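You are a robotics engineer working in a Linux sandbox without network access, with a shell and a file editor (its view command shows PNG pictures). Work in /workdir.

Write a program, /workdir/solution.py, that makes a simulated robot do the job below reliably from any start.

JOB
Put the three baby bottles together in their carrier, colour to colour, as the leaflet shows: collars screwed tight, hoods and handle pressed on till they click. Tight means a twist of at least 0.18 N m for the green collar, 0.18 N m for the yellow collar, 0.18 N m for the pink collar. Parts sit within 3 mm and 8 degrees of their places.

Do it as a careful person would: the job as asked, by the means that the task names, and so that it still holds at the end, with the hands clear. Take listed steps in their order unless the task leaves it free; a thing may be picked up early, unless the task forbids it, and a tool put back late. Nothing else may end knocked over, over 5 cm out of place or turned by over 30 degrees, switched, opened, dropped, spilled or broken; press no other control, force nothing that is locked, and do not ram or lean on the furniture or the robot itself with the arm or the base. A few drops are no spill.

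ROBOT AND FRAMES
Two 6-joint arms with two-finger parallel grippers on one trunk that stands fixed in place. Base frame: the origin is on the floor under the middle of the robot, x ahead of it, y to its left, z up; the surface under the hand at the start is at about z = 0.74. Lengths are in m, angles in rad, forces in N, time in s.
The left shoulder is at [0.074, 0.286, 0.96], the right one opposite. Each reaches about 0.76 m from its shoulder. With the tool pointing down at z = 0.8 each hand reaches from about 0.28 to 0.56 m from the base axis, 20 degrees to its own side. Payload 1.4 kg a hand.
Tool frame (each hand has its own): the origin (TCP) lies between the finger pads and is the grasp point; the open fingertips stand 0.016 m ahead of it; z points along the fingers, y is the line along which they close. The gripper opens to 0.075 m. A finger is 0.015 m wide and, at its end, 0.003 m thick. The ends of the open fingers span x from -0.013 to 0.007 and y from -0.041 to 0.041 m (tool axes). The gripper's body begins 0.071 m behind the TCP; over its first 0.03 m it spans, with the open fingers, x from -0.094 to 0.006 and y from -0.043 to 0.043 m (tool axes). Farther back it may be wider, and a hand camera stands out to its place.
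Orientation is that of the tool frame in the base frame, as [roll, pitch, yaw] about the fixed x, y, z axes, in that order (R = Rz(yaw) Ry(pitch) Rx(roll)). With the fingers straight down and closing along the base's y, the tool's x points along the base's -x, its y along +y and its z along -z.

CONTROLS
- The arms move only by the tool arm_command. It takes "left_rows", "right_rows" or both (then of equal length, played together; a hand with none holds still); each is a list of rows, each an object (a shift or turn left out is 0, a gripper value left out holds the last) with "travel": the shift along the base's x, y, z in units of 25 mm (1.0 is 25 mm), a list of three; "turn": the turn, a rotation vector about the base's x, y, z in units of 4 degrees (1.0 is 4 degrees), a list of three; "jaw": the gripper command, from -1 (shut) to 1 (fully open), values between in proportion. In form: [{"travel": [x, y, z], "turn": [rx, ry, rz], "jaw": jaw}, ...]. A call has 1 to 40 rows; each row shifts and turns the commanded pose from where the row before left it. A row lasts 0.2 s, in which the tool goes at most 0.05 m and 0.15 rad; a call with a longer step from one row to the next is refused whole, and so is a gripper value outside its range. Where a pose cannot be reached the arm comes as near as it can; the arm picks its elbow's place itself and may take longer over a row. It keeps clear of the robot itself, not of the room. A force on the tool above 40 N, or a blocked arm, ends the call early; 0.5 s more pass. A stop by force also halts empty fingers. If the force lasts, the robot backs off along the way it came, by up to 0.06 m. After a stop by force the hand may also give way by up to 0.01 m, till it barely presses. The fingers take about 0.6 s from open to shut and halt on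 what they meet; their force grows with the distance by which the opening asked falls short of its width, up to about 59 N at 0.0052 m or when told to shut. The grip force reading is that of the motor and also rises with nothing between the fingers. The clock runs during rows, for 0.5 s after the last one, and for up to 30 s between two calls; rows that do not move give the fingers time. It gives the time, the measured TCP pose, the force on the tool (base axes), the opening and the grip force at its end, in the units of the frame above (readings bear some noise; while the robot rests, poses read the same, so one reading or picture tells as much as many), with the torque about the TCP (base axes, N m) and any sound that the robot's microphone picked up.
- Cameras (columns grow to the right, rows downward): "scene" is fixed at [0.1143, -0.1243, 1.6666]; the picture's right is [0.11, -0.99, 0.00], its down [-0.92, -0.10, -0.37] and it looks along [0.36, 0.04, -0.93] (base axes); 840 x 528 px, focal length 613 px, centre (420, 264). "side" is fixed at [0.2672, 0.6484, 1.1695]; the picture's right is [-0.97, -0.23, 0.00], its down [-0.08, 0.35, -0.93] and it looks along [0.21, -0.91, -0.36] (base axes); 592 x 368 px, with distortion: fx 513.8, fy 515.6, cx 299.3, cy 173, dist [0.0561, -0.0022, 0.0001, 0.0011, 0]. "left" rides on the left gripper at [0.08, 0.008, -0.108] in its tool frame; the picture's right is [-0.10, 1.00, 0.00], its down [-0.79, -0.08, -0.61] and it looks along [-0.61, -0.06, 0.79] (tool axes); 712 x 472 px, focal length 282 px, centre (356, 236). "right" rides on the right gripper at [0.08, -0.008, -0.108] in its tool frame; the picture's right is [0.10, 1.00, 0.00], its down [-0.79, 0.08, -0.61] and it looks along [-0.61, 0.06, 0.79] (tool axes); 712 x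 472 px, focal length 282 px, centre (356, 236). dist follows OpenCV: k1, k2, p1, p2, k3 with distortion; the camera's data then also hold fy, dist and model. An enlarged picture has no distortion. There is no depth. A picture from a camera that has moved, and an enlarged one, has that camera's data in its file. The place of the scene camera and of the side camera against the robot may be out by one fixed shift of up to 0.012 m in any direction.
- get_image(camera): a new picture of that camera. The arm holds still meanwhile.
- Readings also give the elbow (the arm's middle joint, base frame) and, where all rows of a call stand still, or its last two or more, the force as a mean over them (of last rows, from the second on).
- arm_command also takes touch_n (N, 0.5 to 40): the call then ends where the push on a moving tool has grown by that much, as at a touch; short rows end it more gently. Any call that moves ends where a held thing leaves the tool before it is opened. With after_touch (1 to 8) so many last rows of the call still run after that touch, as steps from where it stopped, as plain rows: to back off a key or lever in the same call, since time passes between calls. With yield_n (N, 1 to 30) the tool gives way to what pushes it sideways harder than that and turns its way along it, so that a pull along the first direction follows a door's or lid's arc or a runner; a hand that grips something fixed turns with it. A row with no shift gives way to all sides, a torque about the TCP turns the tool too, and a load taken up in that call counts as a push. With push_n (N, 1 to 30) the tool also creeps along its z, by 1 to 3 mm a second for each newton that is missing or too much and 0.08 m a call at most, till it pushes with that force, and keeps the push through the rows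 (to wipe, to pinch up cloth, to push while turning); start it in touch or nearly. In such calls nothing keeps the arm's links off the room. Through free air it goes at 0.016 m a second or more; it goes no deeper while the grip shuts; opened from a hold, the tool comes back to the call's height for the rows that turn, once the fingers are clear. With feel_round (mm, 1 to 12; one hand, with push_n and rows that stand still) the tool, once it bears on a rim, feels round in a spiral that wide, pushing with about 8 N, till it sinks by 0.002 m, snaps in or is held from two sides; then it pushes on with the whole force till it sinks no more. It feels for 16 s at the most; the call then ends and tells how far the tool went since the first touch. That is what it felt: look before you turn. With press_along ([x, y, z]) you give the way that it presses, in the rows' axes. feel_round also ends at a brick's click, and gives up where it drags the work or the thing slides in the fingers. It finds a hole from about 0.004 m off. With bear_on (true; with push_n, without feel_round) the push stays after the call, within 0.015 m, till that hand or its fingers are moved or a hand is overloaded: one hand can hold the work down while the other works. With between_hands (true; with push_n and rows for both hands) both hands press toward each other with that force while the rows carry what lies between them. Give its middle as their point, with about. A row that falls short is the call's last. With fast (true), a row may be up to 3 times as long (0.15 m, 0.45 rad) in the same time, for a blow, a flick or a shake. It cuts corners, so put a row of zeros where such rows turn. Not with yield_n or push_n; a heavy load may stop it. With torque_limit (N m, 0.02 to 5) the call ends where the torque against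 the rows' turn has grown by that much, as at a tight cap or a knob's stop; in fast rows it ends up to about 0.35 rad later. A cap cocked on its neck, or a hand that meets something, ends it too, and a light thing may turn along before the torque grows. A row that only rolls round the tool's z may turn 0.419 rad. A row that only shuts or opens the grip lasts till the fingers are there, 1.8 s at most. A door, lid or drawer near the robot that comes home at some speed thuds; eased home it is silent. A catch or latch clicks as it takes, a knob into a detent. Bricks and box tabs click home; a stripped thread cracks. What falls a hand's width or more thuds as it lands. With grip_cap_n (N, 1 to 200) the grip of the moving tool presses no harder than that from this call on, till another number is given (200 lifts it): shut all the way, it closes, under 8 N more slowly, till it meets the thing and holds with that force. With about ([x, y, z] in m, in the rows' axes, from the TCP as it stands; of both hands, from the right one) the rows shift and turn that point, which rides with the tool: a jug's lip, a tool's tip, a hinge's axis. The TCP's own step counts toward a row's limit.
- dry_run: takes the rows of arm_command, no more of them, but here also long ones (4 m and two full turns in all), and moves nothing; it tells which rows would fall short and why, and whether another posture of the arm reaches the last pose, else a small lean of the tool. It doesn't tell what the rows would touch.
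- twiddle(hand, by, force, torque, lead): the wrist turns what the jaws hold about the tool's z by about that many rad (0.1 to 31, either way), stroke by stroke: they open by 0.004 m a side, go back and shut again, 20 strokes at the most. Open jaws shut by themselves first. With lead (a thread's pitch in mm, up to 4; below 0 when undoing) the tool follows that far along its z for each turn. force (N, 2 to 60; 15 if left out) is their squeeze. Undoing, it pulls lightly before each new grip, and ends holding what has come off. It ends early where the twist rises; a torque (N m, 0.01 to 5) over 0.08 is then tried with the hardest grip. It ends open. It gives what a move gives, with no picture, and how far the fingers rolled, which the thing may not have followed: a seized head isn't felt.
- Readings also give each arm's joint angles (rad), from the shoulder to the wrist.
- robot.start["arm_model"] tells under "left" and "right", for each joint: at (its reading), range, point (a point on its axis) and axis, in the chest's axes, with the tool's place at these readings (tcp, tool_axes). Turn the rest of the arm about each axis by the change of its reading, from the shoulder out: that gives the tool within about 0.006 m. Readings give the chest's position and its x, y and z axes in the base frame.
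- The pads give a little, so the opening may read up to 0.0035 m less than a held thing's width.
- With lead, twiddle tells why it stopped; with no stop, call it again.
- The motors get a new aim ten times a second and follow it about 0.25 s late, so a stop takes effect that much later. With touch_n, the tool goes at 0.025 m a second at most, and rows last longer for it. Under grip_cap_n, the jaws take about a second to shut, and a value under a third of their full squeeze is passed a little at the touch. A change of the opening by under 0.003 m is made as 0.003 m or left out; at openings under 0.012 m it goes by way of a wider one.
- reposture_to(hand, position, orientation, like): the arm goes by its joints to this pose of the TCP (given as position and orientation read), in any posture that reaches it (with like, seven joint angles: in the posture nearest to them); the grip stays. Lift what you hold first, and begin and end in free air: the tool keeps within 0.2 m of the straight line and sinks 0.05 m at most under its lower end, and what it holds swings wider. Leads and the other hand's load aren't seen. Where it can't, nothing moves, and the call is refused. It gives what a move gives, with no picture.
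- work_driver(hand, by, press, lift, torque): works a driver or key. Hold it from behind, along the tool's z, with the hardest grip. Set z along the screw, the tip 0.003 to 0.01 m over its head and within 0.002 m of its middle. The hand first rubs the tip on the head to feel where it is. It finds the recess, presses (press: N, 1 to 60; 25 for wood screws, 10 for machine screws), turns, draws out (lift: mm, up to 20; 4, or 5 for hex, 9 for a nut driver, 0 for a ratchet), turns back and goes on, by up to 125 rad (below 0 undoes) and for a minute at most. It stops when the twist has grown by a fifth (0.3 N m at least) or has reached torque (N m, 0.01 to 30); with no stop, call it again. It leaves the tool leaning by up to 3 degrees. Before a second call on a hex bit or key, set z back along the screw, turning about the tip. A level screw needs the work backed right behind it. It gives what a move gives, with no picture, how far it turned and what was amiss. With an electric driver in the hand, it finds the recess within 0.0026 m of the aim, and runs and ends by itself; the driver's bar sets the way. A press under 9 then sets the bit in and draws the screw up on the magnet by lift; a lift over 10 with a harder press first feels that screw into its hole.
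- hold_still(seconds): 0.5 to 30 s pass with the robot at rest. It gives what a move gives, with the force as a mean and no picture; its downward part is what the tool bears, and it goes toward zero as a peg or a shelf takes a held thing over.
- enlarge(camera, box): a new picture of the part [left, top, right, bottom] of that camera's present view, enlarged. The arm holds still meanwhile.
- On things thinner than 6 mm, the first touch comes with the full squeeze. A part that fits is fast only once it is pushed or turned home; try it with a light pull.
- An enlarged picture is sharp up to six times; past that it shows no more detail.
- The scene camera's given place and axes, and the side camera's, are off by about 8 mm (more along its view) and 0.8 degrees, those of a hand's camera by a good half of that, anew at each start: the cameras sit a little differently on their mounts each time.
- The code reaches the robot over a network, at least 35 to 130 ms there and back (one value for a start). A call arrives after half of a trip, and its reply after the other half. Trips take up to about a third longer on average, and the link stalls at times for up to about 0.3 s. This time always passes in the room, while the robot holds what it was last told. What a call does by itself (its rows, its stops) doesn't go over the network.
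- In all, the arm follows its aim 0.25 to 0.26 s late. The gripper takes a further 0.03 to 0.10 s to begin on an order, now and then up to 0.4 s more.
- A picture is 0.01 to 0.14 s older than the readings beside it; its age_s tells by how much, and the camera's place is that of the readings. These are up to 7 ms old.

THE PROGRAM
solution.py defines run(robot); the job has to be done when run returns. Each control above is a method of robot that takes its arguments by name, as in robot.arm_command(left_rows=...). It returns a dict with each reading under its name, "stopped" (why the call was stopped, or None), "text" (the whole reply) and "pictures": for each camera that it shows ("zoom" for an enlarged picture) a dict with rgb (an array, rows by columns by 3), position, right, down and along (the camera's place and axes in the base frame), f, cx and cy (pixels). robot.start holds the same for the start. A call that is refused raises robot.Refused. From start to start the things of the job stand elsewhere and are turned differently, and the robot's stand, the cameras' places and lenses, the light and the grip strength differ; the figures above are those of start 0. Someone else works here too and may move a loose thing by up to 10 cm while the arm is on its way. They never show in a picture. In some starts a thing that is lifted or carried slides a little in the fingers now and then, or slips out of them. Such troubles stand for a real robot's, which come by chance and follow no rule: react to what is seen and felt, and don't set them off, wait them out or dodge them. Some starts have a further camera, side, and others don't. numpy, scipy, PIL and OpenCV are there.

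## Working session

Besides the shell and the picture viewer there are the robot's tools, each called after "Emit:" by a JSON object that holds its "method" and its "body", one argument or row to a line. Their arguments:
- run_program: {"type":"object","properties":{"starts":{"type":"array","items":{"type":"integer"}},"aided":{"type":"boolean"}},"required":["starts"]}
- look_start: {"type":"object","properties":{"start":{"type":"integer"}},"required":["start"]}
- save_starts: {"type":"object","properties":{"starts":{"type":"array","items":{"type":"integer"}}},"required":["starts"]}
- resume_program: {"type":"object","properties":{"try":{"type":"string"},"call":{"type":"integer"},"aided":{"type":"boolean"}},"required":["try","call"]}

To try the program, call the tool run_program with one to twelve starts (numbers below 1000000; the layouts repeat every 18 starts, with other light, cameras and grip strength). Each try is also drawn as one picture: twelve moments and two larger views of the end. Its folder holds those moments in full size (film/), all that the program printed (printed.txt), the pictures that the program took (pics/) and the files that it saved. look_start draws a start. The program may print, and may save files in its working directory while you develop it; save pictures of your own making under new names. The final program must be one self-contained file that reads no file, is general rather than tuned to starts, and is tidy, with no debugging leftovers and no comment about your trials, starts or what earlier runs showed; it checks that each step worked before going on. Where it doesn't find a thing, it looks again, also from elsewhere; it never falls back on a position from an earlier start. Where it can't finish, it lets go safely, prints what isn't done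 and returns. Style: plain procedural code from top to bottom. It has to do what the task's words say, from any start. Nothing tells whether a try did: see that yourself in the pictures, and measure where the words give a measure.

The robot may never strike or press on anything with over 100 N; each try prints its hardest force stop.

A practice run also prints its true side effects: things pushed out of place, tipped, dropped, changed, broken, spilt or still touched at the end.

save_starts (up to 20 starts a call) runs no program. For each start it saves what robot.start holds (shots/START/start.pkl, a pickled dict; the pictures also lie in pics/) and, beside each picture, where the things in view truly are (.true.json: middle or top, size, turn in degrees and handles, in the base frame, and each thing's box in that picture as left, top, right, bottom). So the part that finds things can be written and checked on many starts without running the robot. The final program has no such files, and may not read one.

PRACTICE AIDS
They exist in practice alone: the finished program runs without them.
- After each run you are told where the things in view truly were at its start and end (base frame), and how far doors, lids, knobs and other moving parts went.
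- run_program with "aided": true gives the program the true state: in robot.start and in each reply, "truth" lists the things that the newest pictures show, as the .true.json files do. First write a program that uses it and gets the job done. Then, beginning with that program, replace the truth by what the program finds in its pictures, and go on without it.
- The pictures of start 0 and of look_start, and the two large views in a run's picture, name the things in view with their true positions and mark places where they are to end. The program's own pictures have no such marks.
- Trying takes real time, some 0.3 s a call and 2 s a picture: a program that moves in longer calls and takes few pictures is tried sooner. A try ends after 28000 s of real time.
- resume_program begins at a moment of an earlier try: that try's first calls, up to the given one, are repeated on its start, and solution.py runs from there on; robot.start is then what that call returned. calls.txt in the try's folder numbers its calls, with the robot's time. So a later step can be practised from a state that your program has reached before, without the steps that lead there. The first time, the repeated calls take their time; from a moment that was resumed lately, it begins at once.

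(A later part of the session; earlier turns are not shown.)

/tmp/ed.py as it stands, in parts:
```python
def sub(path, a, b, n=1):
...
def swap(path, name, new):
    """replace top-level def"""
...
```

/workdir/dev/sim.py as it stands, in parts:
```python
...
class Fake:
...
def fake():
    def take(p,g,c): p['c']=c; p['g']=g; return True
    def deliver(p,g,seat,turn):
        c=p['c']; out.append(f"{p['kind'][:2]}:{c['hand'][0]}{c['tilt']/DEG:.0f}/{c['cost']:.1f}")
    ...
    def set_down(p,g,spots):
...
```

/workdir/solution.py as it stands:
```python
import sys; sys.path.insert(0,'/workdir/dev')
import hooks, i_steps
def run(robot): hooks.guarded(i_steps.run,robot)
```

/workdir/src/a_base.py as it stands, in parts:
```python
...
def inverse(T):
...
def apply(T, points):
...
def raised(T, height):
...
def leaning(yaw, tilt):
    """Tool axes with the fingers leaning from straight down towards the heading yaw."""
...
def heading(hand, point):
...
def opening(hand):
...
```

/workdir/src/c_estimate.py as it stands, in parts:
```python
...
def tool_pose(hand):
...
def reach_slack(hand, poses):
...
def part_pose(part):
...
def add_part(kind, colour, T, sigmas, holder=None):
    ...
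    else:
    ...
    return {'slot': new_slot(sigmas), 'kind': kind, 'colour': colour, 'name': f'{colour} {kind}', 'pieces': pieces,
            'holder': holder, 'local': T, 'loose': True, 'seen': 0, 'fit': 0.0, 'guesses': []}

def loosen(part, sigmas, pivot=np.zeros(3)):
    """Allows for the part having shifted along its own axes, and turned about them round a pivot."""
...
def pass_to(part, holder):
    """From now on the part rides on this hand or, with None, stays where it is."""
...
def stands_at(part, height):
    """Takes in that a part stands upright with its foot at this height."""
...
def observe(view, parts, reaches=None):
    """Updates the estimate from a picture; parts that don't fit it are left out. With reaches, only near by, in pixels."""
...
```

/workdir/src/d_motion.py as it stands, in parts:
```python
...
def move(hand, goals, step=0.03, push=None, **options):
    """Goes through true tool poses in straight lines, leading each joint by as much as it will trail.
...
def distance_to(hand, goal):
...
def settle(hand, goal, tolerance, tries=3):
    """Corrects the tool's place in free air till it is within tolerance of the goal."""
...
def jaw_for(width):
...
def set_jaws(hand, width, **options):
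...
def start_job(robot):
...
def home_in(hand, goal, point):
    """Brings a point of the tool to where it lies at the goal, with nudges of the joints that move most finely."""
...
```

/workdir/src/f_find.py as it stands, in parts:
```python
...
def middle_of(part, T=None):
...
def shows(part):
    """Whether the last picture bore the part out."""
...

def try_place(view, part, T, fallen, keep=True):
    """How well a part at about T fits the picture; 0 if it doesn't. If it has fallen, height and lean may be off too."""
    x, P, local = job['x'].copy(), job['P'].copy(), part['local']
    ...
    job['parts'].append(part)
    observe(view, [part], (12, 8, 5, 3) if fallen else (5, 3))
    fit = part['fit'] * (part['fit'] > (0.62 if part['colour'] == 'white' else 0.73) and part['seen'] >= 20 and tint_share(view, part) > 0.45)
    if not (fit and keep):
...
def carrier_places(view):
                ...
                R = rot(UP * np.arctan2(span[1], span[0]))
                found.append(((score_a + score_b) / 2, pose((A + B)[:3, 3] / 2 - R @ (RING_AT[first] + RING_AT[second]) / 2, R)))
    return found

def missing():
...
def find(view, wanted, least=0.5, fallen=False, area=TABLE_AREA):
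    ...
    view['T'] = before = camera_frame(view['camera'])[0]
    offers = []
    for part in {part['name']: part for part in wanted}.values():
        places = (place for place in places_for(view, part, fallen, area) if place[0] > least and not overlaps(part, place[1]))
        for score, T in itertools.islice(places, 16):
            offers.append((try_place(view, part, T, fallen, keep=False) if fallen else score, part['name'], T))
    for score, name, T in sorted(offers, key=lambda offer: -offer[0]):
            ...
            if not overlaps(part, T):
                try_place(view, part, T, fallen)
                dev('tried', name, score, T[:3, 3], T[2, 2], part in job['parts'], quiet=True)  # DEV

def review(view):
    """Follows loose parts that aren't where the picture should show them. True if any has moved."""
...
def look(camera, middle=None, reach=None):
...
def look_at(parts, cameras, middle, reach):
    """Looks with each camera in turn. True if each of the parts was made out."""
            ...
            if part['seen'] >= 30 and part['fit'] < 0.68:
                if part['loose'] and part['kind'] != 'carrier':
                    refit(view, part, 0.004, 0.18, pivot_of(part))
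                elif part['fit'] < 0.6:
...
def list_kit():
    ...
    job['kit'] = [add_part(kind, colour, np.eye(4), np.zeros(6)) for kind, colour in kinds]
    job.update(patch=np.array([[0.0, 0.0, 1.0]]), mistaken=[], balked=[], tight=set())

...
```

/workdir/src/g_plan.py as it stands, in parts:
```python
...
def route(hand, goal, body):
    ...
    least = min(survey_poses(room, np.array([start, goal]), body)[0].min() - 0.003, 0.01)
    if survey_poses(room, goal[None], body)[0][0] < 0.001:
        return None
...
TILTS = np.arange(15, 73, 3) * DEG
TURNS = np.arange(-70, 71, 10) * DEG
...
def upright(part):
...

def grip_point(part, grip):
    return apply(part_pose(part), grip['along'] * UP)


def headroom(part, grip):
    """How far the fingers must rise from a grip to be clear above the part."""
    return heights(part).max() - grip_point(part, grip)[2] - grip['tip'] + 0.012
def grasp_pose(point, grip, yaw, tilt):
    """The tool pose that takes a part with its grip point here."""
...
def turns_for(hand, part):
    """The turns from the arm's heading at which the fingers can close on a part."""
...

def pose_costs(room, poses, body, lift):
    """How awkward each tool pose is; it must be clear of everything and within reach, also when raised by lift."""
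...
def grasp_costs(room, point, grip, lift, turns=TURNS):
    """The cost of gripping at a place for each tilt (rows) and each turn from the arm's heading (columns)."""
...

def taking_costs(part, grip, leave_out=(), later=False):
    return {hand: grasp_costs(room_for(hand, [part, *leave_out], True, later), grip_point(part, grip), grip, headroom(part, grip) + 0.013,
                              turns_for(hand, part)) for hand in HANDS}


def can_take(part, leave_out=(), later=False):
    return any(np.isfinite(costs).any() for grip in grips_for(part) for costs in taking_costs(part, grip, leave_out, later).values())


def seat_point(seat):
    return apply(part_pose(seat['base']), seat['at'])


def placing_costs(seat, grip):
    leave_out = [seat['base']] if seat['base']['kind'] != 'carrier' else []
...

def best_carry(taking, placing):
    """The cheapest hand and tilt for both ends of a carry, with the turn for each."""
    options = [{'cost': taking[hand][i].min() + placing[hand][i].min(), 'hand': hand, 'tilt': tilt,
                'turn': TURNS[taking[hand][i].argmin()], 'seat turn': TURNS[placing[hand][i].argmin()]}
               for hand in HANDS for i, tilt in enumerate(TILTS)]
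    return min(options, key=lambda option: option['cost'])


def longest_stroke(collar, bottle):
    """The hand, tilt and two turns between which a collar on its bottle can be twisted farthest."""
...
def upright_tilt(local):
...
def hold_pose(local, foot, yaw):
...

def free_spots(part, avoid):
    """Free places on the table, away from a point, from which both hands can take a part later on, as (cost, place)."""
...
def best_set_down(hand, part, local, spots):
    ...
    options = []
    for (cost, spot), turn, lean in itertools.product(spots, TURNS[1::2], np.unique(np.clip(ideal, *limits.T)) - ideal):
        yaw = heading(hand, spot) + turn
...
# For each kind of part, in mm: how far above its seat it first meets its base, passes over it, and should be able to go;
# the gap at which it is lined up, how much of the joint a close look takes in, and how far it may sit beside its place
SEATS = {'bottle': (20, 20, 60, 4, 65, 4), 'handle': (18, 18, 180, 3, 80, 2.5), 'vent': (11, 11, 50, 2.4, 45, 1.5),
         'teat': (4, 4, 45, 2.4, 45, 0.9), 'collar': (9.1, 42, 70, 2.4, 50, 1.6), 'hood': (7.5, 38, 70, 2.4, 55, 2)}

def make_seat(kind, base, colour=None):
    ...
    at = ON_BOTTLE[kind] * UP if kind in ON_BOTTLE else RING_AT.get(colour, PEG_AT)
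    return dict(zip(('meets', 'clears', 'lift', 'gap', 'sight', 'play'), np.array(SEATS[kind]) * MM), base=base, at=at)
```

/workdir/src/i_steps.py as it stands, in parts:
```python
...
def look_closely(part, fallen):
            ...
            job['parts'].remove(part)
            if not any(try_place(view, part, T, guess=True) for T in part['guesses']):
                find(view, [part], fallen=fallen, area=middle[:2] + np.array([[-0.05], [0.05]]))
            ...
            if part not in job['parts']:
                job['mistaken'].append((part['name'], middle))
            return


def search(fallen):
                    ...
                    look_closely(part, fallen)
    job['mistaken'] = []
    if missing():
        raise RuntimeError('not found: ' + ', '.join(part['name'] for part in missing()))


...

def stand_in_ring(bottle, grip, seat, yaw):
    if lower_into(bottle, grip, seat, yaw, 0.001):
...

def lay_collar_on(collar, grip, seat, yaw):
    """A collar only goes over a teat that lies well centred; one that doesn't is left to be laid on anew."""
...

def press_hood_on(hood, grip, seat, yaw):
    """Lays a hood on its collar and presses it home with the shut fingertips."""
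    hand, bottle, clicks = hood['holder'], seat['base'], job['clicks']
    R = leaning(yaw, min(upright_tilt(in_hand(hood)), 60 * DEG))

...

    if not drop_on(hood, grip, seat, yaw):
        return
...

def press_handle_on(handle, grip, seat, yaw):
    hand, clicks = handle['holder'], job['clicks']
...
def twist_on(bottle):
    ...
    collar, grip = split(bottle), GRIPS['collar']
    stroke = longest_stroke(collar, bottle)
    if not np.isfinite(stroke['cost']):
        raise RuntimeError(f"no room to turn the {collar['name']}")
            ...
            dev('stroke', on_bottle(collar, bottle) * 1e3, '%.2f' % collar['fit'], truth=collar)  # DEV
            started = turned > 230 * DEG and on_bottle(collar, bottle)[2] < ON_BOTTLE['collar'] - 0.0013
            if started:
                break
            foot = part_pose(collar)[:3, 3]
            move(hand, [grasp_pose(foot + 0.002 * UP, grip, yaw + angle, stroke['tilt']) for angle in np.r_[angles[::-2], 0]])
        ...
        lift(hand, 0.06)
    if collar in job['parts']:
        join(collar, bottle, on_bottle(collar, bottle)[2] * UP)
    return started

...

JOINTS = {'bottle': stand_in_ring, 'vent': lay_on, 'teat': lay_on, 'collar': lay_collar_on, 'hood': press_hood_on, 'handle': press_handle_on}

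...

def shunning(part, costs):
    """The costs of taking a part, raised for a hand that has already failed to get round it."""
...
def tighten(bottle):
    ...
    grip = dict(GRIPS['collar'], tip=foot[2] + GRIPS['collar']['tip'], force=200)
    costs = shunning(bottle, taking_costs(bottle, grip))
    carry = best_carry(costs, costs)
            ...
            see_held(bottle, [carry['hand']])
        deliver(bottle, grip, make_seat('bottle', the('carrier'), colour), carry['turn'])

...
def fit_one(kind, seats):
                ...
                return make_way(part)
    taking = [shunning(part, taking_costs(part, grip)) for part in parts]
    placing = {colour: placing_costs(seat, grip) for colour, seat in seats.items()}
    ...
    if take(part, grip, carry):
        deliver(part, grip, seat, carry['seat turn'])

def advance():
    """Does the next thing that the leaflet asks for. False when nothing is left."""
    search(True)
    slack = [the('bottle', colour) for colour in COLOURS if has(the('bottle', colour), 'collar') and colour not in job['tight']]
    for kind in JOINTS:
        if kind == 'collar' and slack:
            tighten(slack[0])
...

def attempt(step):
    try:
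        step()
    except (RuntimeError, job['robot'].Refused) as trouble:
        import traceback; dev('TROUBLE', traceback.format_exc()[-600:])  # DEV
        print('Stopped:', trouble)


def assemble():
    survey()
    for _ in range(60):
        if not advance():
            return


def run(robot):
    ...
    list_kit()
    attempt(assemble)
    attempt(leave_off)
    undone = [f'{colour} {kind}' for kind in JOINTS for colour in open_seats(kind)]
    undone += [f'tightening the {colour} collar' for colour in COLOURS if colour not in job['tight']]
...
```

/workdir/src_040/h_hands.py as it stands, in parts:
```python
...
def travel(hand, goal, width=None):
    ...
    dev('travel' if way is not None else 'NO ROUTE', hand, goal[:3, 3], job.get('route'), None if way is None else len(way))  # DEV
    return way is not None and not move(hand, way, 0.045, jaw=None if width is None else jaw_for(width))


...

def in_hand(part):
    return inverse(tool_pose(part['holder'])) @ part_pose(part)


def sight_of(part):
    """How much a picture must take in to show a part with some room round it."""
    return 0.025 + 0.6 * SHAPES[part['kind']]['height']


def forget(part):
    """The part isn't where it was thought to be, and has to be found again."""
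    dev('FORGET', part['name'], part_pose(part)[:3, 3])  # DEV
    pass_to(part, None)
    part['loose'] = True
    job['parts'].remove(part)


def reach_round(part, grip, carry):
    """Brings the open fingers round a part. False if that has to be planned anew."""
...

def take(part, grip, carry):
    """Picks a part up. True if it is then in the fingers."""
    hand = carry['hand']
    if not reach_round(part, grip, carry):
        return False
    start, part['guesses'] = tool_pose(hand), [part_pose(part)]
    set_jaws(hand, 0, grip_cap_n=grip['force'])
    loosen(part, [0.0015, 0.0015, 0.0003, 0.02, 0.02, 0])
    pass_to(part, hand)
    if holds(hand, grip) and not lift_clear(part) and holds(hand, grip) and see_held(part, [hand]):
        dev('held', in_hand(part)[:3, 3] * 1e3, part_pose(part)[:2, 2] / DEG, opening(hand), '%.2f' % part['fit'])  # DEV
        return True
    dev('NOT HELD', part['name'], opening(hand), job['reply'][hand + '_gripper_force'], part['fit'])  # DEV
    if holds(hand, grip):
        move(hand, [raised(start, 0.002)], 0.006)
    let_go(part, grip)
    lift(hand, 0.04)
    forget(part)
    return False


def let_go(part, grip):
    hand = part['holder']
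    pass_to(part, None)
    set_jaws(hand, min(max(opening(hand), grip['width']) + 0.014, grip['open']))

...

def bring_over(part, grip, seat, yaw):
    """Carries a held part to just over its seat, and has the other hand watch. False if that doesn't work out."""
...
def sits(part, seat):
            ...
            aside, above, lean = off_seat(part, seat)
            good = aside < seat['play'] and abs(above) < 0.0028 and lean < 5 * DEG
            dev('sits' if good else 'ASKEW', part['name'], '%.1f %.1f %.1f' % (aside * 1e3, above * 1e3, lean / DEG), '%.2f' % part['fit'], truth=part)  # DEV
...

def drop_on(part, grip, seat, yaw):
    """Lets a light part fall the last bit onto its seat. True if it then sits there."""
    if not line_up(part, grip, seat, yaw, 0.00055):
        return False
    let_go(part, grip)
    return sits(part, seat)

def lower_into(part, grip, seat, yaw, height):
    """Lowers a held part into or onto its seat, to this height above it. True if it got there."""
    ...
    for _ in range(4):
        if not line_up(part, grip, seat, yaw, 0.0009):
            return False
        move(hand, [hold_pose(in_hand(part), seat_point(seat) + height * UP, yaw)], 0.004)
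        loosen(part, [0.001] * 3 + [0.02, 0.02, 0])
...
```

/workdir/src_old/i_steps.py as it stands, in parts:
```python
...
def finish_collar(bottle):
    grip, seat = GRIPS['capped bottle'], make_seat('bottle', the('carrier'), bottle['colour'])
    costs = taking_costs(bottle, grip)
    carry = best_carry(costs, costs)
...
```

```bash
cd /workdir; grep -h "teat off" runs/040_*/log.txt | cut -c1-90; cat > /tmp/e1.py <<'EOF'
import sys; sys.path.insert(0,'/tmp')
from ed import *
# ---- f_find
sub('f_find.py','''def try_place(view, part, T, fallen, keep=True):
    """How well a part at about T fits the picture; 0 if it doesn't. If it has fallen, height and lean may be off too."""''',
'''def try_place(view, part, T, fallen, reaches=None, keep=True):
    """How well a part at about T fits the picture; 0 if it doesn't. If it has fallen, height and lean may be off too."""''')
sub('f_find.py','''    observe(view, [part], (12, 8, 5, 3) if fallen else (5, 3))
''','''    observe(view, [part], reaches)
''')
sub('f_find.py','''    offers = []
    for part in {''','''    offers, reaches = [], (12, 8, 5, 3) if fallen else (5, 3)
    for part in {''')
sub('f_find.py','try_place(view, part, T, fallen, keep=False) if fallen','try_place(view, part, T, fallen, reaches, keep=False) if fallen')
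sub('f_find.py','''                try_place(view, part, T, fallen)
''','''                try_place(view, part, T, fallen, reaches)
''')
sub('f_find.py','''(RING_AT[first] + RING_AT[second]) / 2, R)))
    return found''','''(RING_AT[first] + RING_AT[second]) / 2, R)))
    return sorted(found, key=lambda place: -place[0])''')
sub('f_find.py',"if part['loose'] and part['kind'] != 'carrier':\n                    refit","if part['holder'] or (part['loose'] and part['kind'] != 'carrier'):\n                    refit")
sub('f_find.py',"mistaken=[], balked=[], tight","mistaken=[], tight")
sub('c_estimate.py',"'fit': 0.0, 'guesses': []}","'fit': 0.0, 'guesses': [], 'balks': []}")
# ---- g_plan
sub('g_plan.py','''    if survey_poses(room, goal[None], body)[0][0] < 0.001:''','''    if survey_poses(room, goal[None], body)[0][0] < 0.001 or reach_slack(hand, goal[None])[0] < -0.003:''')
swap('g_plan.py','grip_point','''
def grip_point(part, grip):
    """The point from which a grip's height counts."""
    T = part_pose(part)
    return apply(T, grip['along'] * UP) + (T[:3, 2] - UP) * grip['tip'] * upright(part)
''')
swap('g_plan.py','pose_costs','''
def pose_costs(room, poses, body, lift, margin=0.003):
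    """How awkward each tool pose is; it must be clear of everything and within reach, also when raised by lift."""
    slack, high = (reach_slack(room['hand'], raised(poses, height)) for height in (0, lift))
    slack = np.minimum(slack, reach_slack(room['hand'], raised(poses, min(lift, 0.05))))
    costs, fit = np.full(len(poses), np.inf), slack > margin - 0.001
    if fit.any():
        gap, exposed = survey_poses(room, poses[fit], body)
        tight = 0.012 / np.maximum(gap, MM) + 0.008 / np.maximum(slack[fit], MM)
        costs[fit] = np.where(gap > margin, tight + 20 * exposed + 3 * (high[fit] < 0.004), np.inf)
    return costs
''')
swap('g_plan.py','taking_costs','''
def taking_costs(part, grip, leave_out=(), later=False):
    """The costs of taking a part with either hand, raised near grips that have already failed where it is."""
    point, costs = grip_point(part, grip), {}
    for hand in HANDS:
        turns = turns_for(hand, part)
        costs[hand] = grasp_costs(room_for(hand, [part, *leave_out], True, later), point, grip, headroom(part, grip) + 0.013, turns)
        for balk in part['balks']:
            if balk['hand'] == hand and np.linalg.norm(balk['place'] - middle_of(part)) < 0.02:
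                costs[hand] += 1 + 4 * np.exp(-((grip['tilts'][:, None] - balk['tilt']) / 0.2) ** 2 - ((turns - balk['turn']) / 0.4) ** 2)
    return costs
''')
swap('g_plan.py','placing_costs','''
def room_at(seat, hand):
    return room_for(hand, [seat['base']] if seat['base']['kind'] != 'carrier' else [], True)


def placing_costs(seat, grip):
    return {hand: grasp_costs(room_at(seat, hand), seat_point(seat), grip, seat['lift']) for hand in HANDS}
''')
swap('g_plan.py','best_carry','''
def best_carry(taking, placing):
    """The cheapest hand and tilt for both ends of a carry, with the turn for taking."""
    options = [{'cost': taking[hand][i].min() + placing[hand][i].min(), 'hand': hand, 'tilt': tilt, 'turn': TURNS[taking[hand][i].argmin()]}
               for hand in HANDS for i, tilt in enumerate(TILTS)]
    return min(options, key=lambda option: option['cost'])
''')
sub('g_plan.py','''def free_spots(''','''def in_hand(part):
    return inverse(tool_pose(part['holder'])) @ part_pose(part)


def holding_costs(part, grip, seat, yaws):
    """How awkward it is to stand a held part on its seat with the hand coming from each of these headings."""
    poses = np.array([hold_pose(in_hand(part), seat_point(seat), yaw) for yaw in yaws])
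    return pose_costs(room_at(seat, part['holder']), poses, hand_points(grip['open']), seat['lift'], 0.0005)


def best_yaw(part, grip, seat):
    yaws = heading(part['holder'], seat_point(seat)) + TURNS
    return yaws[(holding_costs(part, grip, seat, yaws) + 0.5 * TURNS ** 2).argmin()]


def free_spots(''')
sub('g_plan.py','itertools.product(spots, TURNS[1::2], np.unique','itertools.product(spots, np.arange(-100, 101, 20) * DEG, np.unique')
sub('g_plan.py','''# the gap at which it is lined up, how much of the joint a close look takes in, and how far it may sit beside its place
SEATS = {'bottle': (20, 20, 60, 4, 65, 4), 'handle': (18, 18, 180, 3, 80, 2.5), 'vent': (11, 11, 50, 2.4, 45, 1.5),
         'teat': (4, 4, 45, 2.4, 45, 0.9), 'collar': (9.1, 42, 70, 2.4, 50, 1.6), 'hood': (7.5, 38, 70, 2.4, 55, 2)}''',
'''# the gap at which it is lined up, how much of the joint a close look takes in, and how far it may seem beside and above its place
SEATS = {'bottle': (20, 20, 60, 4, 65, 4, 9), 'handle': (18, 18, 180, 3, 80, 2.5, 4), 'vent': (11, 11, 50, 2.4, 45, 1.5, 2.8),
         'teat': (4, 4, 45, 2.4, 45, 0.9, 2.8), 'collar': (9.1, 42, 70, 2.4, 50, 1.6, 2.8), 'hood': (7.5, 38, 70, 2.4, 55, 2, 2.8)}''')
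sub('g_plan.py',"'sight', 'play')","'sight', 'play', 'proud')")
# ---- h_hands
swap('h_hands.py','in_hand','')
sub('h_hands.py',"jaw=None if width is None else jaw_for(width))\n","jaw=None if width is None else jaw_for(width)) \\\n        and distance_to(hand, goal) < 0.015\n")
swap('h_hands.py','reach_round','''
def balk(part, carry):
    """Notes a grip that has failed."""
    dev('BALK', part['name'], carry['hand'], part['fit'], job['reply']['stopped'])  # DEV
    part['balks'].append(dict(carry, place=middle_of(part)))


def reach_round(part, grip, carry):
    """Brings the open fingers round a part. False if that has to be planned anew."""
    hand, above = carry['hand'], headroom(part, grip)

    def goal(height):
        point, turns = grip_point(part, grip), turns_for(hand, part)
        return raised(grasp_pose(point, grip, heading(hand, point) + turns[abs(turns - carry['turn']).argmin()], carry['tilt']), height)

    rest(OTHER[hand])
    if not travel(hand, goal(above + 0.013), grip['open']):
        balk(part, carry)
        return False
    if review(look(hand)):
        return False
    if not shows(part) and not look_at([part], [hand], middle_of(part), sight_of(part)):
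        watch(OTHER[hand], [part], middle_of(part))
        if not look_at([part], [OTHER[hand]], middle_of(part), sight_of(part)):
            part['guesses'] = [part_pose(part)]
            forget(part)
            return False
    if not move(hand, [goal(above), goal(0.006)], 0.01) and look_at([part], [hand], grip_point(part, grip) + grip['tip'] * UP, 0.06):
        settle(hand, goal(0), 0.0015)
        dev('at', part['name'], hand, 'tilt %.0f turn %.0f' % (carry['tilt'] / DEG, carry['turn'] / DEG), 'miss', (goal(0) - tool_pose(hand))[:3, 3] * 1e3, '%.2f' % part['fit'])  # DEV
        if distance_to(hand, goal(0)) < 0.004:
            return True
    balk(part, carry)
    lift(hand, above)
    return False
''')
swap('h_hands.py','take','''
def take(part, grip, carry):
    """Picks a part up. True if it is then in the fingers."""
    hand = carry['hand']
    if not reach_round(part, grip, carry):
        return False
    start, place, widest = tool_pose(hand), part_pose(part), grip['width'] + 0.006 if upright(part) else 0.075
    set_jaws(hand, 0, grip_cap_n=grip['force'])
    if not holds(hand, grip) or opening(hand) > widest:
        balk(part, carry)
    else:
        loosen(part, [0.0015, 0.0015, 0.0003, 0.02, 0.02, 0])
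        pass_to(part, hand)
        if not lift_clear(part) and holds(hand, grip) and see_held(part, [hand]):
            dev('held', in_hand(part)[:3, 3] * 1e3, part_pose(part)[:2, 2] / DEG, opening(hand), '%.2f' % part['fit'])  # DEV
            return True
        if holds(hand, grip):
            move(hand, [raised(start, 0.002)], 0.006)
    dev('NOT HELD', part['name'], opening(hand), job['reply'][hand + '_gripper_force'], part['fit'])  # DEV
    let_go(hand, part, grip)
    lift(hand, 0.04)
    part['guesses'] = [place]
    forget(part)
    return False
''')
swap('h_hands.py','let_go','''
def let_go(hand, part, grip):
    pass_to(part, None)
    set_jaws(hand, min(max(opening(hand), grip['width']) + 0.014, grip['open']))
''')
sub('h_hands.py','''    let_go(part, grip)
    lift(hand, np.clip''','''    let_go(hand, part, grip)
    lift(hand, np.clip''')
swap('h_hands.py','bring_over','''
def bring_over(part, grip, seat):
    """Carries a held part to just over its seat, and has the other hand watch. False if that doesn't work out."""
    hand = part['holder']
    for _ in range(3):
        seat['yaw'] = best_yaw(part, grip, seat)
        if not has_room(part, grip, seat):
            return False
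        arrived = travel(hand, over_seat(part, seat, seat['clears'] + 0.018))
        if not holds(hand, grip):
            dev('LOST', part['name'], part_pose(part)[:3, 3])  # DEV
            return False
        if arrived:
            watch(OTHER[hand], [part, seat['base']], seat_point(seat) + seat['meets'] * UP)
            loosen(seat['base'], [0.001, 0.001, 0, 0, 0, 0.01 * (seat['base']['kind'] == 'carrier')])
            loosen(part, [0.001] * 3 + [0.02, 0.02, 0])
            if look_at_seat(part, seat, 0.09) and has_room(part, grip, seat):
                return True
        dev('NOT OVER', arrived, part['fit'], seat['base']['fit'])  # DEV
        if not see_held(part, [hand]):
            return False
        if any(review(look(camera)) for camera in HANDS) or not arrived or not has_room(part, grip, seat):
            rest(OTHER[hand])
    return False
''')
sub('h_hands.py','''def bring_over(''','''def over_seat(part, seat, height):
    """The tool pose that holds a part upright at this height over its seat."""
    return hold_pose(in_hand(part), seat_point(seat) + height * UP, seat['yaw'])


def has_room(part, grip, seat):
    """Whether the hand can stand a part on its seat as it now sits in the fingers."""
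    if not np.isfinite(holding_costs(part, grip, seat, [seat['yaw']])[0]): dev('NO ROOM', part['name'], upright_tilt(in_hand(part)) / DEG)  # DEV
    return np.isfinite(holding_costs(part, grip, seat, [seat['yaw']])[0])


def bring_over(''')
swap('h_hands.py','line_up','''
def line_up(part, grip, seat, tolerance):
    """Brings a held part right over its seat, all but touching. True when it is there."""
    hand = part['holder']
    aside, above, _ = off_seat(part, seat)
    if aside > 0.003:
        settle(hand, over_seat(part, seat, above), 0.003, 2)
    for attempt in range(8):
        if not has_room(part, grip, seat):
            return False
        home_in(hand, over_seat(part, seat, seat['meets'] + seat['gap']), in_hand(part)[:3, 3])
        if not holds(hand, grip):
            dev('LOST', part['name'], part_pose(part)[:3, 3])  # DEV
            return False
        loosen(part, [0.0002] * 3 + [0.004, 0.004, 0])
        loosen(seat['base'], [0.0003, 0.0003, 0, 0, 0, 0])
        dev('  pre', (part_pose(part)[:3, 3] - seat_point(seat) - seat['meets'] * UP) * 1e3, quiet=True)  # DEV
        seen = look_at_seat(part, seat, seat['sight'])
        aside, above, lean = off_seat(part, seat)
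        dev('  off', (part_pose(part)[:3, 3] - seat_point(seat) - seat['meets'] * UP) * 1e3, '%.1f' % (lean / DEG), seen, '%.2f %.2f' % (part['fit'], seat['base']['fit']))  # DEV
        if seen and aside < tolerance * (1 + attempt / 8) and above - seat['meets'] < seat['gap'] + 0.002 and lean < 3 * DEG:
            return True
        if not seen and not see_held(part, HANDS):
            return False
    return False
''')
sub('h_hands.py',"abs(above) < 0.0028 and","abs(above) < seat['proud'] and")
sub('h_hands.py','''def drop_on(part, grip, seat, yaw):''','''def drop_on(part, grip, seat):''')
sub('h_hands.py','''line_up(part, grip, seat, yaw, 0.00055):
        return False
    let_go(part, grip)''','''line_up(part, grip, seat, 0.00055):
        return False
    let_go(part['holder'], part, grip)''')
sub('h_hands.py','def lower_into(part, grip, seat, yaw, height)','def lower_into(part, grip, seat, height)')
sub('h_hands.py','line_up(part, grip, seat, yaw, 0.0009)','line_up(part, grip, seat, 0.0009)')
sub('h_hands.py',"[hold_pose(in_hand(part), seat_point(seat) + height * UP, yaw)]","[over_seat(part, seat, height)]")
EOF
python3 /tmp/e1.py; grep -n "yaw" src/h_hands.py
```

```text
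561s c408 t556 teat off [0.258 0.003 0.   ] True
936s c572 t817 teat off [-0.127  0.258  0.   ] True
1287s c732 t1063 teat off [-0.581  0.204  0.   ] True
759s c478 t743 teat off [ 0.286 -0.219  0.   ] True
1124s c617 t994 teat off [ 0.174 -0.053  0.   ] True
1553s c791 t1298 teat off [-0.235 -0.135  0.   ] True
1636s c840 t1365 teat off [ 0.106 -0.653  0.   ] True
1131s c660 t1065 teat off [-0.585 -0.472  0.   ] True
1482s c798 t1292 teat off [-0.104 -0.007  0.   ] True
1882s c967 t1553 teat off [-0.439 -0.136  0.   ] True
566s c391 t541 teat off [-0.473  0.348  0.   ] True
164:    return hold_pose(in_hand(part), seat_point(seat) + height * UP, seat['yaw'])
169:    if not np.isfinite(holding_costs(part, grip, seat, [seat['yaw']])[0]): dev('NO ROOM', part['name'], upright_tilt(in_hand(part)) / DEG)  # DEV
170:    return np.isfinite(holding_costs(part, grip, seat, [seat['yaw']])[0])
177:        seat['yaw'] = best_yaw(part, grip, seat)
```

```bash
cd /workdir; cat > /tmp/e2.py <<'EOF'
import sys; sys.path.insert(0,'/tmp')
from ed import *
F='i_steps.py'
sub(F,'try_place(view, part, T, guess=True)','try_place(view, part, T, True)',0)
sub(F,'''                job['mistaken'].append((part['name'], middle))
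            return''','''                job['mistaken'].append((part['name'], middle))
            elif part_pose(part)[2, 2] > 0.995 and abs(part_pose(part)[2, 3] - TABLE) < 0.004:
                stands_at(part, TABLE)
            return''')
sub(F,'''    job['mistaken'] = []
    if missing():
        raise RuntimeError('not found: ' + ', '.join(part['name'] for part in missing()))
''','''    job['mistaken'] = []
''')
sub(F,'''    search(True)
    slack''','''    search(True)
    if missing():
        raise RuntimeError('not found: ' + ', '.join(part['name'] for part in missing()))
    slack''')
swap(F,'stand_in_ring','''
def stand_in_ring(bottle, grip, seat):
    if lower_into(bottle, grip, seat, 0.001):
        let_go(bottle['holder'], bottle, grip)
        loosen(seat['base'], [0.001, 0.001, 0, 0, 0, 0.01])
        if sits(bottle, seat):
            stands_at(bottle, TABLE + PLATE)
            bottle['loose'] = False
''')
swap(F,'lay_on','''
def lay_on(part, grip, seat):
    if drop_on(part, grip, seat):
        join(part, seat['base'], seat['at'])


def top_offset(bottle):
    """How far off centre a bottle's topmost piece lies. None if it's gone or askew, and has to be laid on anew."""
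    foot, top = bottle['pieces'][-1][2] * UP, split(bottle)
    if not any(look_at([top, bottle], HANDS, middle_of(top), reach) for reach in (0.045, 0.08)):
        top['guesses'] = [part_pose(top)]
        forget(top)
        return None
    off = on_bottle(top, bottle) * [1, 1, 0]
    dev('top off', top['name'], off * 1e3, '%.2f' % top['fit'])  # DEV
    if np.linalg.norm(off) > (0.0013 if top['kind'] == 'teat' else 0.0025):
        return None
    join(top, bottle, foot + off)
    return off


def lay_teat_on(teat, grip, seat):
    if top_offset(seat['base']) is not None:
        lay_on(teat, grip, seat)
''')
swap(F,'lay_collar_on','''
def lay_collar_on(collar, grip, seat):
    """A collar only goes over a teat that lies well centred, and then draws it to the middle."""
    bottle, off = seat['base'], top_offset(seat['base'])
    if off is not None and drop_on(collar, grip, dict(seat, at=seat['at'] + off / 2)):
        bottle['pieces'][1:] = [(kind, colour, foot * UP) for kind, colour, foot in bottle['pieces'][1:]]
        join(collar, bottle, seat['at'])
''')
sub(F,'def press_hood_on(hood, grip, seat, yaw)','def press_hood_on(hood, grip, seat)')
sub(F,'R = leaning(yaw, min(upright_tilt',"R = leaning(seat['yaw'], min(upright_tilt")
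sub(F,'drop_on(hood, grip, seat, yaw)','drop_on(hood, grip, seat)')
swap(F,'press_handle_on','''
def press_handle_on(handle, grip, seat):
    hand, clicks = handle['holder'], job['clicks']
    if lower_into(handle, grip, seat, 0.004):
        set_jaws(hand, 0, grip_cap_n=200)
        if press_till_click(hand, seat_point(seat), clicks):
            let_go(hand, handle, grip)
            loosen(seat['base'], [0.001, 0.001, 0, 0, 0, 0.01])
            handle['loose'] = not sits(handle, seat)
''')
sub(F,'''            started = turned > 230 * DEG and on_bottle(collar, bottle)[2] < ON_BOTTLE['collar'] - 0.0013
            if started:
                break
''','''            started = turned > 230 * DEG and on_bottle(collar, bottle)[2] < ON_BOTTLE['collar'] - 0.0013
            if started or not shows(collar) and not look_at([collar], [hand], foot, 0.09):
                break
''')
sub(F,'''    if collar in job['parts']:
        join(collar, bottle, on_bottle(collar, bottle)[2] * UP)
    return started''','''        if not started and not shows(collar):
            collar['guesses'] = [part_pose(collar)]
            forget(collar)
    foot = on_bottle(collar, bottle)
    if collar in job['parts'] and (started or np.linalg.norm(foot - ON_BOTTLE['collar'] * UP, np.inf) < 0.0025 or foot[2] < ON_BOTTLE['collar']):
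        join(collar, bottle, foot[2] * UP)
        bottle['balks'] += collar['balks']
    return started''')
sub(F,'''    stroke = longest_stroke(collar, bottle)
''','''    collar['balks'] = list(bottle['balks'])
    stroke = longest_stroke(collar, bottle)
''')
sub(F,"bottle['balks'] += collar['balks']","bottle['balks'] = collar['balks']")
sub(F,"'vent': lay_on, 'teat': lay_on,","'vent': lay_on, 'teat': lay_teat_on,")
swap(F,'shunning','')
swap(F,'deliver','''
def deliver(part, grip, seat):
    """Makes the joint of a held part; where that fails, the part is left on its seat or on the table for another try."""
    hand = part['holder']
    if bring_over(part, grip, seat):
        dev(checkpoint='over')  # DEV
        JOINTS[part['kind']](part, grip, seat)
    if part['holder']:
        lift_clear(part)
        rest(OTHER[hand])
        set_down(part, grip, free_spots(part, seat_point(seat)))
    elif opening(hand) > 0.02:
        lift(hand, max(headroom(part, grip), seat['clears']) + 0.013)
''')
sub(F,"costs = shunning(bottle, taking_costs(bottle, grip))","costs = taking_costs(bottle, grip)")
sub(F,"colour), carry['turn'])","colour))")
sub(F,"taking = [shunning(part, taking_costs(part, grip)) for part in parts]","taking = [taking_costs(part, grip) for part in parts]")
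sub(F,"deliver(part, grip, seat, carry['seat turn'])","deliver(part, grip, seat)")
swap(F,'attempt','''
def attempt(step):
    """Runs a step; whatever stops it, the program goes on. True if it ran to its end."""
    try:
        step()
        return True
    except Exception as trouble:
        import traceback; dev('TROUBLE', traceback.format_exc()[-900:])  # DEV
        print('Stopped:', trouble)
        return False
''')
swap(F,'assemble','''
def assemble():
    for _ in range(70):
        if not advance():
            return
''')
sub(F,'''    attempt(assemble)
    attempt(leave_off)
''','''    attempt(survey)
    for _ in range(3):
        finished = attempt(assemble)
        attempt(leave_off)
        if finished:
            break
''')
EOF
python3 /tmp/e2.py; sed -i 's/def deliver(p,g,seat,turn)/def deliver(p,g,seat)/' dev/sim.py; cd dev; python3 -m pyflakes ../src/*.py 2>/dev/null | grep -v "may be undefined\|unable to detect" | head; time python3 sim.py
```

```text
L0 SHIFT(white handle [ 0.58 -0.24] r33 tip160 c2.5 ->[ 0.3  -0.06] lean0) 16s
L1  7s
L2 RuntimeError('the blue vent is out of reach') 6s
L3 ve:l42/4.6 co:r45/4.7 tw80 SHIFT(green hood [ 0.74 -0.08] r57 tip28 c13.3 ->[0.46 0.  ] lean0) ha:r63/5.8 9s
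L4  8s
L5 ho:l45/5.1 ho:r33/5.6 8s
L6 ve:r48/9.1 7s
L7  8s
L8 SHIFT(pink hood [ 0.62 -0.04] r48 tip28 c11.8 ->[0.38 0.08] lean0) 11s
L9 SHIFT(amber teat [0.57 0.12] r45 tip7 c10.8 ->[0.4  0.02] lean0) SHIFT(blue vent [0.69 0.01] l51 tip14 c17.0 ->[ 0.38 -0.04] lean0) 16s
L10 ho:r45/4.1 7s
L11  8s
L12 te:l15/4.3 7s
L13 tw80 7s
L14 ve:l48/4.0 9s
L15  8s
L16  8s
L17  8s
real	2m38.690s
user	2m35.193s
sys	0m0.912s
```

```bash
cd /workdir; cat > dev/x_handle.py <<'EOF'
from tools import *
import resource
def run(robot):
    start_job(robot); list_kit(); survey()
    for _ in range(4):
        search(True)
        if open_seats('handle'): fit_one('handle',open_seats('handle'))
    leave_off()
    print('handle loose',the('handle')['loose'],'clicks',job['clicks'],'rss',resource.getrusage(0).ru_maxrss//1000)
EOF
sed -i 's/i_steps/x_handle/g' solution.py; cat solution.py
```

```text
import sys; sys.path.insert(0,'/workdir/dev')
import hooks, x_handle
def run(robot): hooks.guarded(x_handle.run,robot)
```

Emit:
{"method": "run_program", "body": {
  "starts": [39,36,40,45],
  "aided": true
}}

```text
start 39: the program ran to its end; ended at 357 s after 265 calls; force stops 0; side effects: none; picture: runs/043_start39/film.png
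truly, at the start (base frame, m): bottle carrier middle [0.623, 0.047, 0.753], turned -91.0 degrees; green baby bottle middle [0.514, 0.225, 0.796], turned -10.0 degrees; vent insert middle [0.387, 0.011, 0.749], turned 104.0 degrees; bottle teat middle [0.529, 0.289, 0.758], turned -88.0 degrees; yellow baby bottle middle [0.385, 0.099, 0.796], turned -64.0 degrees; vent insert middle [0.536, -0.037, 0.749], turned -1.0 degrees; bottle teat middle [0.391, -0.088, 0.758], turned 126.0 degrees; pink baby bottle middle [0.73, 0.255, 0.796], turned 29.0 degrees; vent insert middle [0.376, -0.242, 0.749], turned 49.0 degrees; bottle teat middle [0.464, -0.051, 0.758], turned -78.0 degrees; green collar middle [0.493, 0.131, 0.749], turned -9.0 degrees; green hood middle [0.736, -0.076, 0.763], turned -151.0 degrees; yellow collar middle [0.347, 0.234, 0.749], turned 96.0 degrees; yellow hood middle [0.62, -0.163, 0.763], turned -79.0 degrees; pink collar middle [0.521, 0.043, 0.749], turned 142.0 degrees; pink hood middle [0.48, -0.152, 0.763], turned 91.0 degrees
truly, at the end (base frame, m): bottle carrier middle [0.592, 0.043, 0.753], turned -90.0 degrees; green baby bottle middle [0.514, 0.225, 0.796], turned -10.0 degrees; vent insert middle [0.387, 0.011, 0.749], turned 104.0 degrees; bottle teat middle [0.529, 0.289, 0.758], turned -88.0 degrees; yellow baby bottle middle [0.385, 0.099, 0.796], turned -64.0 degrees; vent insert middle [0.526, -0.036, 0.749], turned 0.0 degrees; bottle teat middle [0.391, -0.088, 0.758], turned 126.0 degrees; pink baby bottle middle [0.73, 0.255, 0.796], turned 29.0 degrees; vent insert middle [0.376, -0.242, 0.749], turned 49.0 degrees; bottle teat middle [0.464, -0.051, 0.758], turned -78.0 degrees; green collar middle [0.493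, 0.131, 0.749], turned -9.0 degrees; green hood middle [0.736, -0.076, 0.763], turned -151.0 degrees; yellow collar middle [0.347, 0.234, 0.749], turned 96.0 degrees; yellow hood middle [0.62, -0.163, 0.763], turned -79.0 degrees; pink collar middle [0.517, 0.043, 0.749], turned 143.0 degrees; pink hood middle [0.48, -0.152, 0.763], turned 91.0 degrees
c117 FORGET white handle [ 0.4   -0.038  0.742]
c138 NOT OVER True 0.93 0.12
c145 NOT OVER True 0.93 0.12
c152 NOT OVER True 0.93 0.13
c162 FORGET white handle [ 0.419 -0.042  0.742]
c185 NOT OVER True 0.94 0.12
c192 NOT OVER True 0.92 0.13
c199 NOT OVER True 0.91 0.21
c209 FORGET white handle [ 0.417 -0.038  0.741]
c264 FORGET white handle [ 0.419 -0.038  0.739]
handle loose True clicks 0 rss 248
real 334s calls 265 {'get_image': (26, 18), 'arm_command': (158, 200), 'enlarge': (81, 57)} cpu 53

start 36: the program ran to its end; ended at 301 s after 235 calls; force stops 0; side effects: none; picture: runs/043_start36/film.png
truly, at the start (base frame, m): bottle carrier middle [0.541, -0.102, 0.753], turned -91.0 degrees; green baby bottle middle [0.564, 0.07, 0.796], turned 32.0 degrees; vent insert middle [0.27, -0.057, 0.749], turned 95.0 degrees; bottle teat middle [0.403, 0.004, 0.758], turned 17.0 degrees; yellow baby bottle middle [0.419, 0.123, 0.796], turned 146.0 degrees; vent insert middle [0.299, -0.263, 0.749], turned 97.0 degrees; bottle teat middle [0.339, 0.101, 0.758], turned -174.0 degrees; pink baby bottle middle [0.655, 0.108, 0.796], turned -172.0 degrees; vent insert middle [0.641, -0.209, 0.749], turned 138.0 degrees; bottle teat middle [0.636, -0.132, 0.758], turned -140.0 degrees; green collar middle [0.323, 0.011, 0.749], turned -106.0 degrees; green hood middle [0.628, -0.334, 0.763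], turned -98.0 degrees; yellow collar middle [0.379, -0.071, 0.749], turned 63.0 degrees; yellow hood middle [0.482, -0.278, 0.763], turned 141.0 degrees; pink collar middle [0.397, -0.252, 0.749], turned -83.0 degrees; pink hood middle [0.302, -0.17, 0.763], turned -168.0 degrees
truly, at the end (base frame, m): bottle carrier middle [0.501, -0.112, 0.753], turned -101.0 degrees; green baby bottle middle [0.564, 0.07, 0.796], turned 32.0 degrees; vent insert middle [0.27, -0.057, 0.749], turned 95.0 degrees; bottle teat middle [0.403, 0.004, 0.758], turned 17.0 degrees; yellow baby bottle middle [0.419, 0.123, 0.796], turned 146.0 degrees; vent insert middle [0.299, -0.263, 0.749], turned 97.0 degrees; bottle teat middle [0.339, 0.101, 0.758], turned -174.0 degrees; pink baby bottle middle [0.655, 0.108, 0.796], turned -172.0 degrees; vent insert middle [0.641, -0.209, 0.749], turned 138.0 degrees; bottle teat middle [0.636, -0.132, 0.758], turned -140.0 degrees; green collar middle [0.323, 0.011, 0.749], turned -106.0 degrees; green hood middle [0.628, -0.334, 0.763], turned -98.0 degrees; yellow collar middle [0.379, -0.071, 0.749], turned 63.0 degrees; yellow hood middle [0.482, -0.278, 0.763], turned 141.0 degrees; pink collar middle [0.397, -0.252, 0.749], turned -83.0 degrees; pink hood middle [0.302, -0.17, 0.763], turned -168.0 degrees
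c94 FORGET white handle [ 0.319 -0.098  0.74 ]
c99 MOVED white carrier [ 0.539 -0.101  0.74 ] [ 0.53  -0.103  0.74 ] [v21 scene ]
c140 FORGET white handle [ 0.317 -0.098  0.74 ]
c145 MOVED white carrier [ 0.529 -0.103  0.74 ] [ 0.517 -0.106  0.74 ] [v35 scene ]
c186 FORGET white handle [ 0.317 -0.097  0.74 ]
c191 MOVED white carrier [ 0.515 -0.106  0.74 ] [ 0.506 -0.108  0.74 ] [v51 scene ]
c234 FORGET white handle [ 0.318 -0.097  0.74 ]
handle loose True clicks 0 rss 241
real 285s calls 235 {'get_image': (14, 9), 'arm_command': (154, 178), 'enlarge': (67, 49)} cpu 45

start 40: the program ran to its end; ended at 255 s after 195 calls; force stops 0; side effects: none; picture: runs/043_start40/film.png
truly, at the start (base frame, m): bottle carrier middle [0.483, -0.005, 0.753], turned -90.0 degrees; green baby bottle middle [0.426, 0.183, 0.796], turned -94.0 degrees; vent insert middle [0.334, 0.121, 0.749], turned -102.0 degrees; bottle teat middle [0.323, 0.246, 0.758], turned -63.0 degrees; yellow baby bottle middle [0.312, 0.056, 0.796], turned -90.0 degrees; vent insert middle [0.322, -0.191, 0.749], turned -168.0 degrees; bottle teat middle [0.25, 0.211, 0.758], turned -69.0 degrees; pink baby bottle middle [0.498, 0.222, 0.796], turned -102.0 degrees; vent insert middle [0.238, -0.317, 0.749], turned 177.0 degrees; bottle teat middle [0.312, -0.254, 0.758], turned 117.0 degrees; green collar middle [0.388, -0.056, 0.749], turned 171.0 degrees; green hood middle [0.524, -0.23, 0.763], turned -78.0 degrees; yellow collar middle [0.585, -0.009, 0.749], turned 146.0 degrees; yellow hood middle [0.421, -0.236, 0.763], turned 53.0 degrees; pink collar middle [0.31, -0.068, 0.749], turned 44.0 degrees; pink hood middle [0.235, -0.082, 0.763], turned 27.0 degrees
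truly, at the end (base frame, m): bottle carrier middle [0.462, 0.005, 0.753], turned -85.0 degrees; green baby bottle middle [0.426, 0.183, 0.796], turned -94.0 degrees; vent insert middle [0.334, 0.121, 0.749], turned -102.0 degrees; bottle teat middle [0.323, 0.246, 0.758], turned -63.0 degrees; yellow baby bottle middle [0.312, 0.056, 0.796], turned -90.0 degrees; vent insert middle [0.322, -0.191, 0.749], turned -168.0 degrees; bottle teat middle [0.25, 0.211, 0.758], turned -69.0 degrees; pink baby bottle middle [0.498, 0.222, 0.796], turned -102.0 degrees; vent insert middle [0.238, -0.317, 0.749], turned 177.0 degrees; bottle teat middle [0.312, -0.254, 0.758], turned 117.0 degrees; green collar middle [0.388, -0.056, 0.749], turned 171.0 degrees; green hood middle [0.524, -0.23, 0.763], turned -78.0 degrees; yellow collar middle [0.585, -0.009, 0.749], turned 146.0 degrees; yellow hood middle [0.421, -0.236, 0.763], turned 53.0 degrees; pink collar middle [0.31, -0.068, 0.749], turned 44.0 degrees; pink hood middle [0.235, -0.082, 0.763], turned 27.0 degrees
c69 FORGET white handle [0.381 0.023 0.74 ]
c74 MOVED white carrier [ 0.485 -0.005  0.74 ] [ 0.475 -0.     0.74 ] [v20 scene ]
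c139 FORGET white handle [ 0.336 -0.001  0.74 ]
c144 MOVED white carrier [ 0.476 -0.     0.74 ] [0.463 0.005 0.74 ] [v41 scene ]
handle loose False clicks 1 rss 241
real 240s calls 195 {'get_image': (12, 9), 'arm_command': (125, 150), 'enlarge': (58, 40)} cpu 36

start 45: the program ran to its end; ended at 338 s after 254 calls; force stops 0; side effects: none; picture: runs/043_start45/film.png
truly, at the start (base frame, m): bottle carrier middle [0.577, -0.041, 0.753], turned -89.0 degrees; green baby bottle middle [0.679, -0.091, 0.796], turned 72.0 degrees; vent insert middle [0.691, 0.011, 0.749], turned 72.0 degrees; bottle teat middle [0.471, 0.056, 0.758], turned -146.0 degrees; yellow baby bottle middle [0.348, -0.131, 0.796], turned -104.0 degrees; vent insert middle [0.552, -0.213, 0.749], turned 67.0 degrees; bottle teat middle [0.569, 0.118, 0.758], turned 165.0 degrees; pink baby bottle middle [0.406, 0.171, 0.796], turned 63.0 degrees; vent insert middle [0.326, -0.25, 0.749], turned -136.0 degrees; bottle teat middle [0.384, 0.081, 0.758], turned -65.0 degrees; green collar middle [0.474, -0.117, 0.749], turned -145.0 degrees; green hood middle [0.671, -0.258, 0.763], turned -82.0 degrees; yellow collar middle [0.319, 0.019, 0.749], turned 178.0 degrees; yellow hood middle [0.598, -0.289, 0.763], turned -96.0 degrees; pink collar middle [0.464, -0.02, 0.749], turned -180.0 degrees; pink hood middle [0.437, -0.239, 0.763], turned 92.0 degrees
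truly, at the end (base frame, m): bottle carrier middle [0.542, -0.045, 0.753], turned -93.0 degrees; green baby bottle middle [0.679, -0.091, 0.796], turned 72.0 degrees; vent insert middle [0.691, 0.011, 0.749], turned 72.0 degrees; bottle teat middle [0.471, 0.056, 0.758], turned -146.0 degrees; yellow baby bottle middle [0.348, -0.131, 0.796], turned -104.0 degrees; vent insert middle [0.552, -0.213, 0.749], turned 67.0 degrees; bottle teat middle [0.569, 0.118, 0.758], turned 165.0 degrees; pink baby bottle middle [0.406, 0.171, 0.796], turned 63.0 degrees; vent insert middle [0.326, -0.25, 0.749], turned -136.0 degrees; bottle teat middle [0.384, 0.081, 0.758], turned -65.0 degrees; green collar middle [0.464, -0.117, 0.749], turned -149.0 degrees; green hood middle [0.671, -0.258, 0.763], turned -82.0 degrees; yellow collar middle [0.319, 0.019, 0.749], turned 178.0 degrees; yellow hood middle [0.598, -0.289, 0.763], turned -96.0 degrees; pink collar middle [0.464, -0.02, 0.749], turned -180.0 degrees; pink hood middle [0.437, -0.239, 0.763], turned 92.0 degrees
c76 FORGET white handle [ 0.38  -0.059  0.74 ]
c81 MOVED white carrier [ 0.576 -0.038  0.74 ] [ 0.568 -0.041  0.74 ] [v19 scene ]
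c130 FORGET white handle [ 0.378 -0.058  0.74 ]
c135 MOVED white carrier [ 0.566 -0.039  0.74 ] [ 0.559 -0.042  0.74 ] [v35 scene ]
c194 FORGET white handle [ 0.379 -0.06   0.74 ]
c199 MOVED white carrier [ 0.558 -0.042  0.74 ] [ 0.547 -0.036  0.74 ] [v53 scene ]
c253 FORGET white handle [ 0.381 -0.04   0.74 ]
handle loose True clicks 0 rss 241
real 306s calls 254 {'get_image': (14, 9), 'arm_command': (167, 195), 'enlarge': (73, 52)} cpu 45
```

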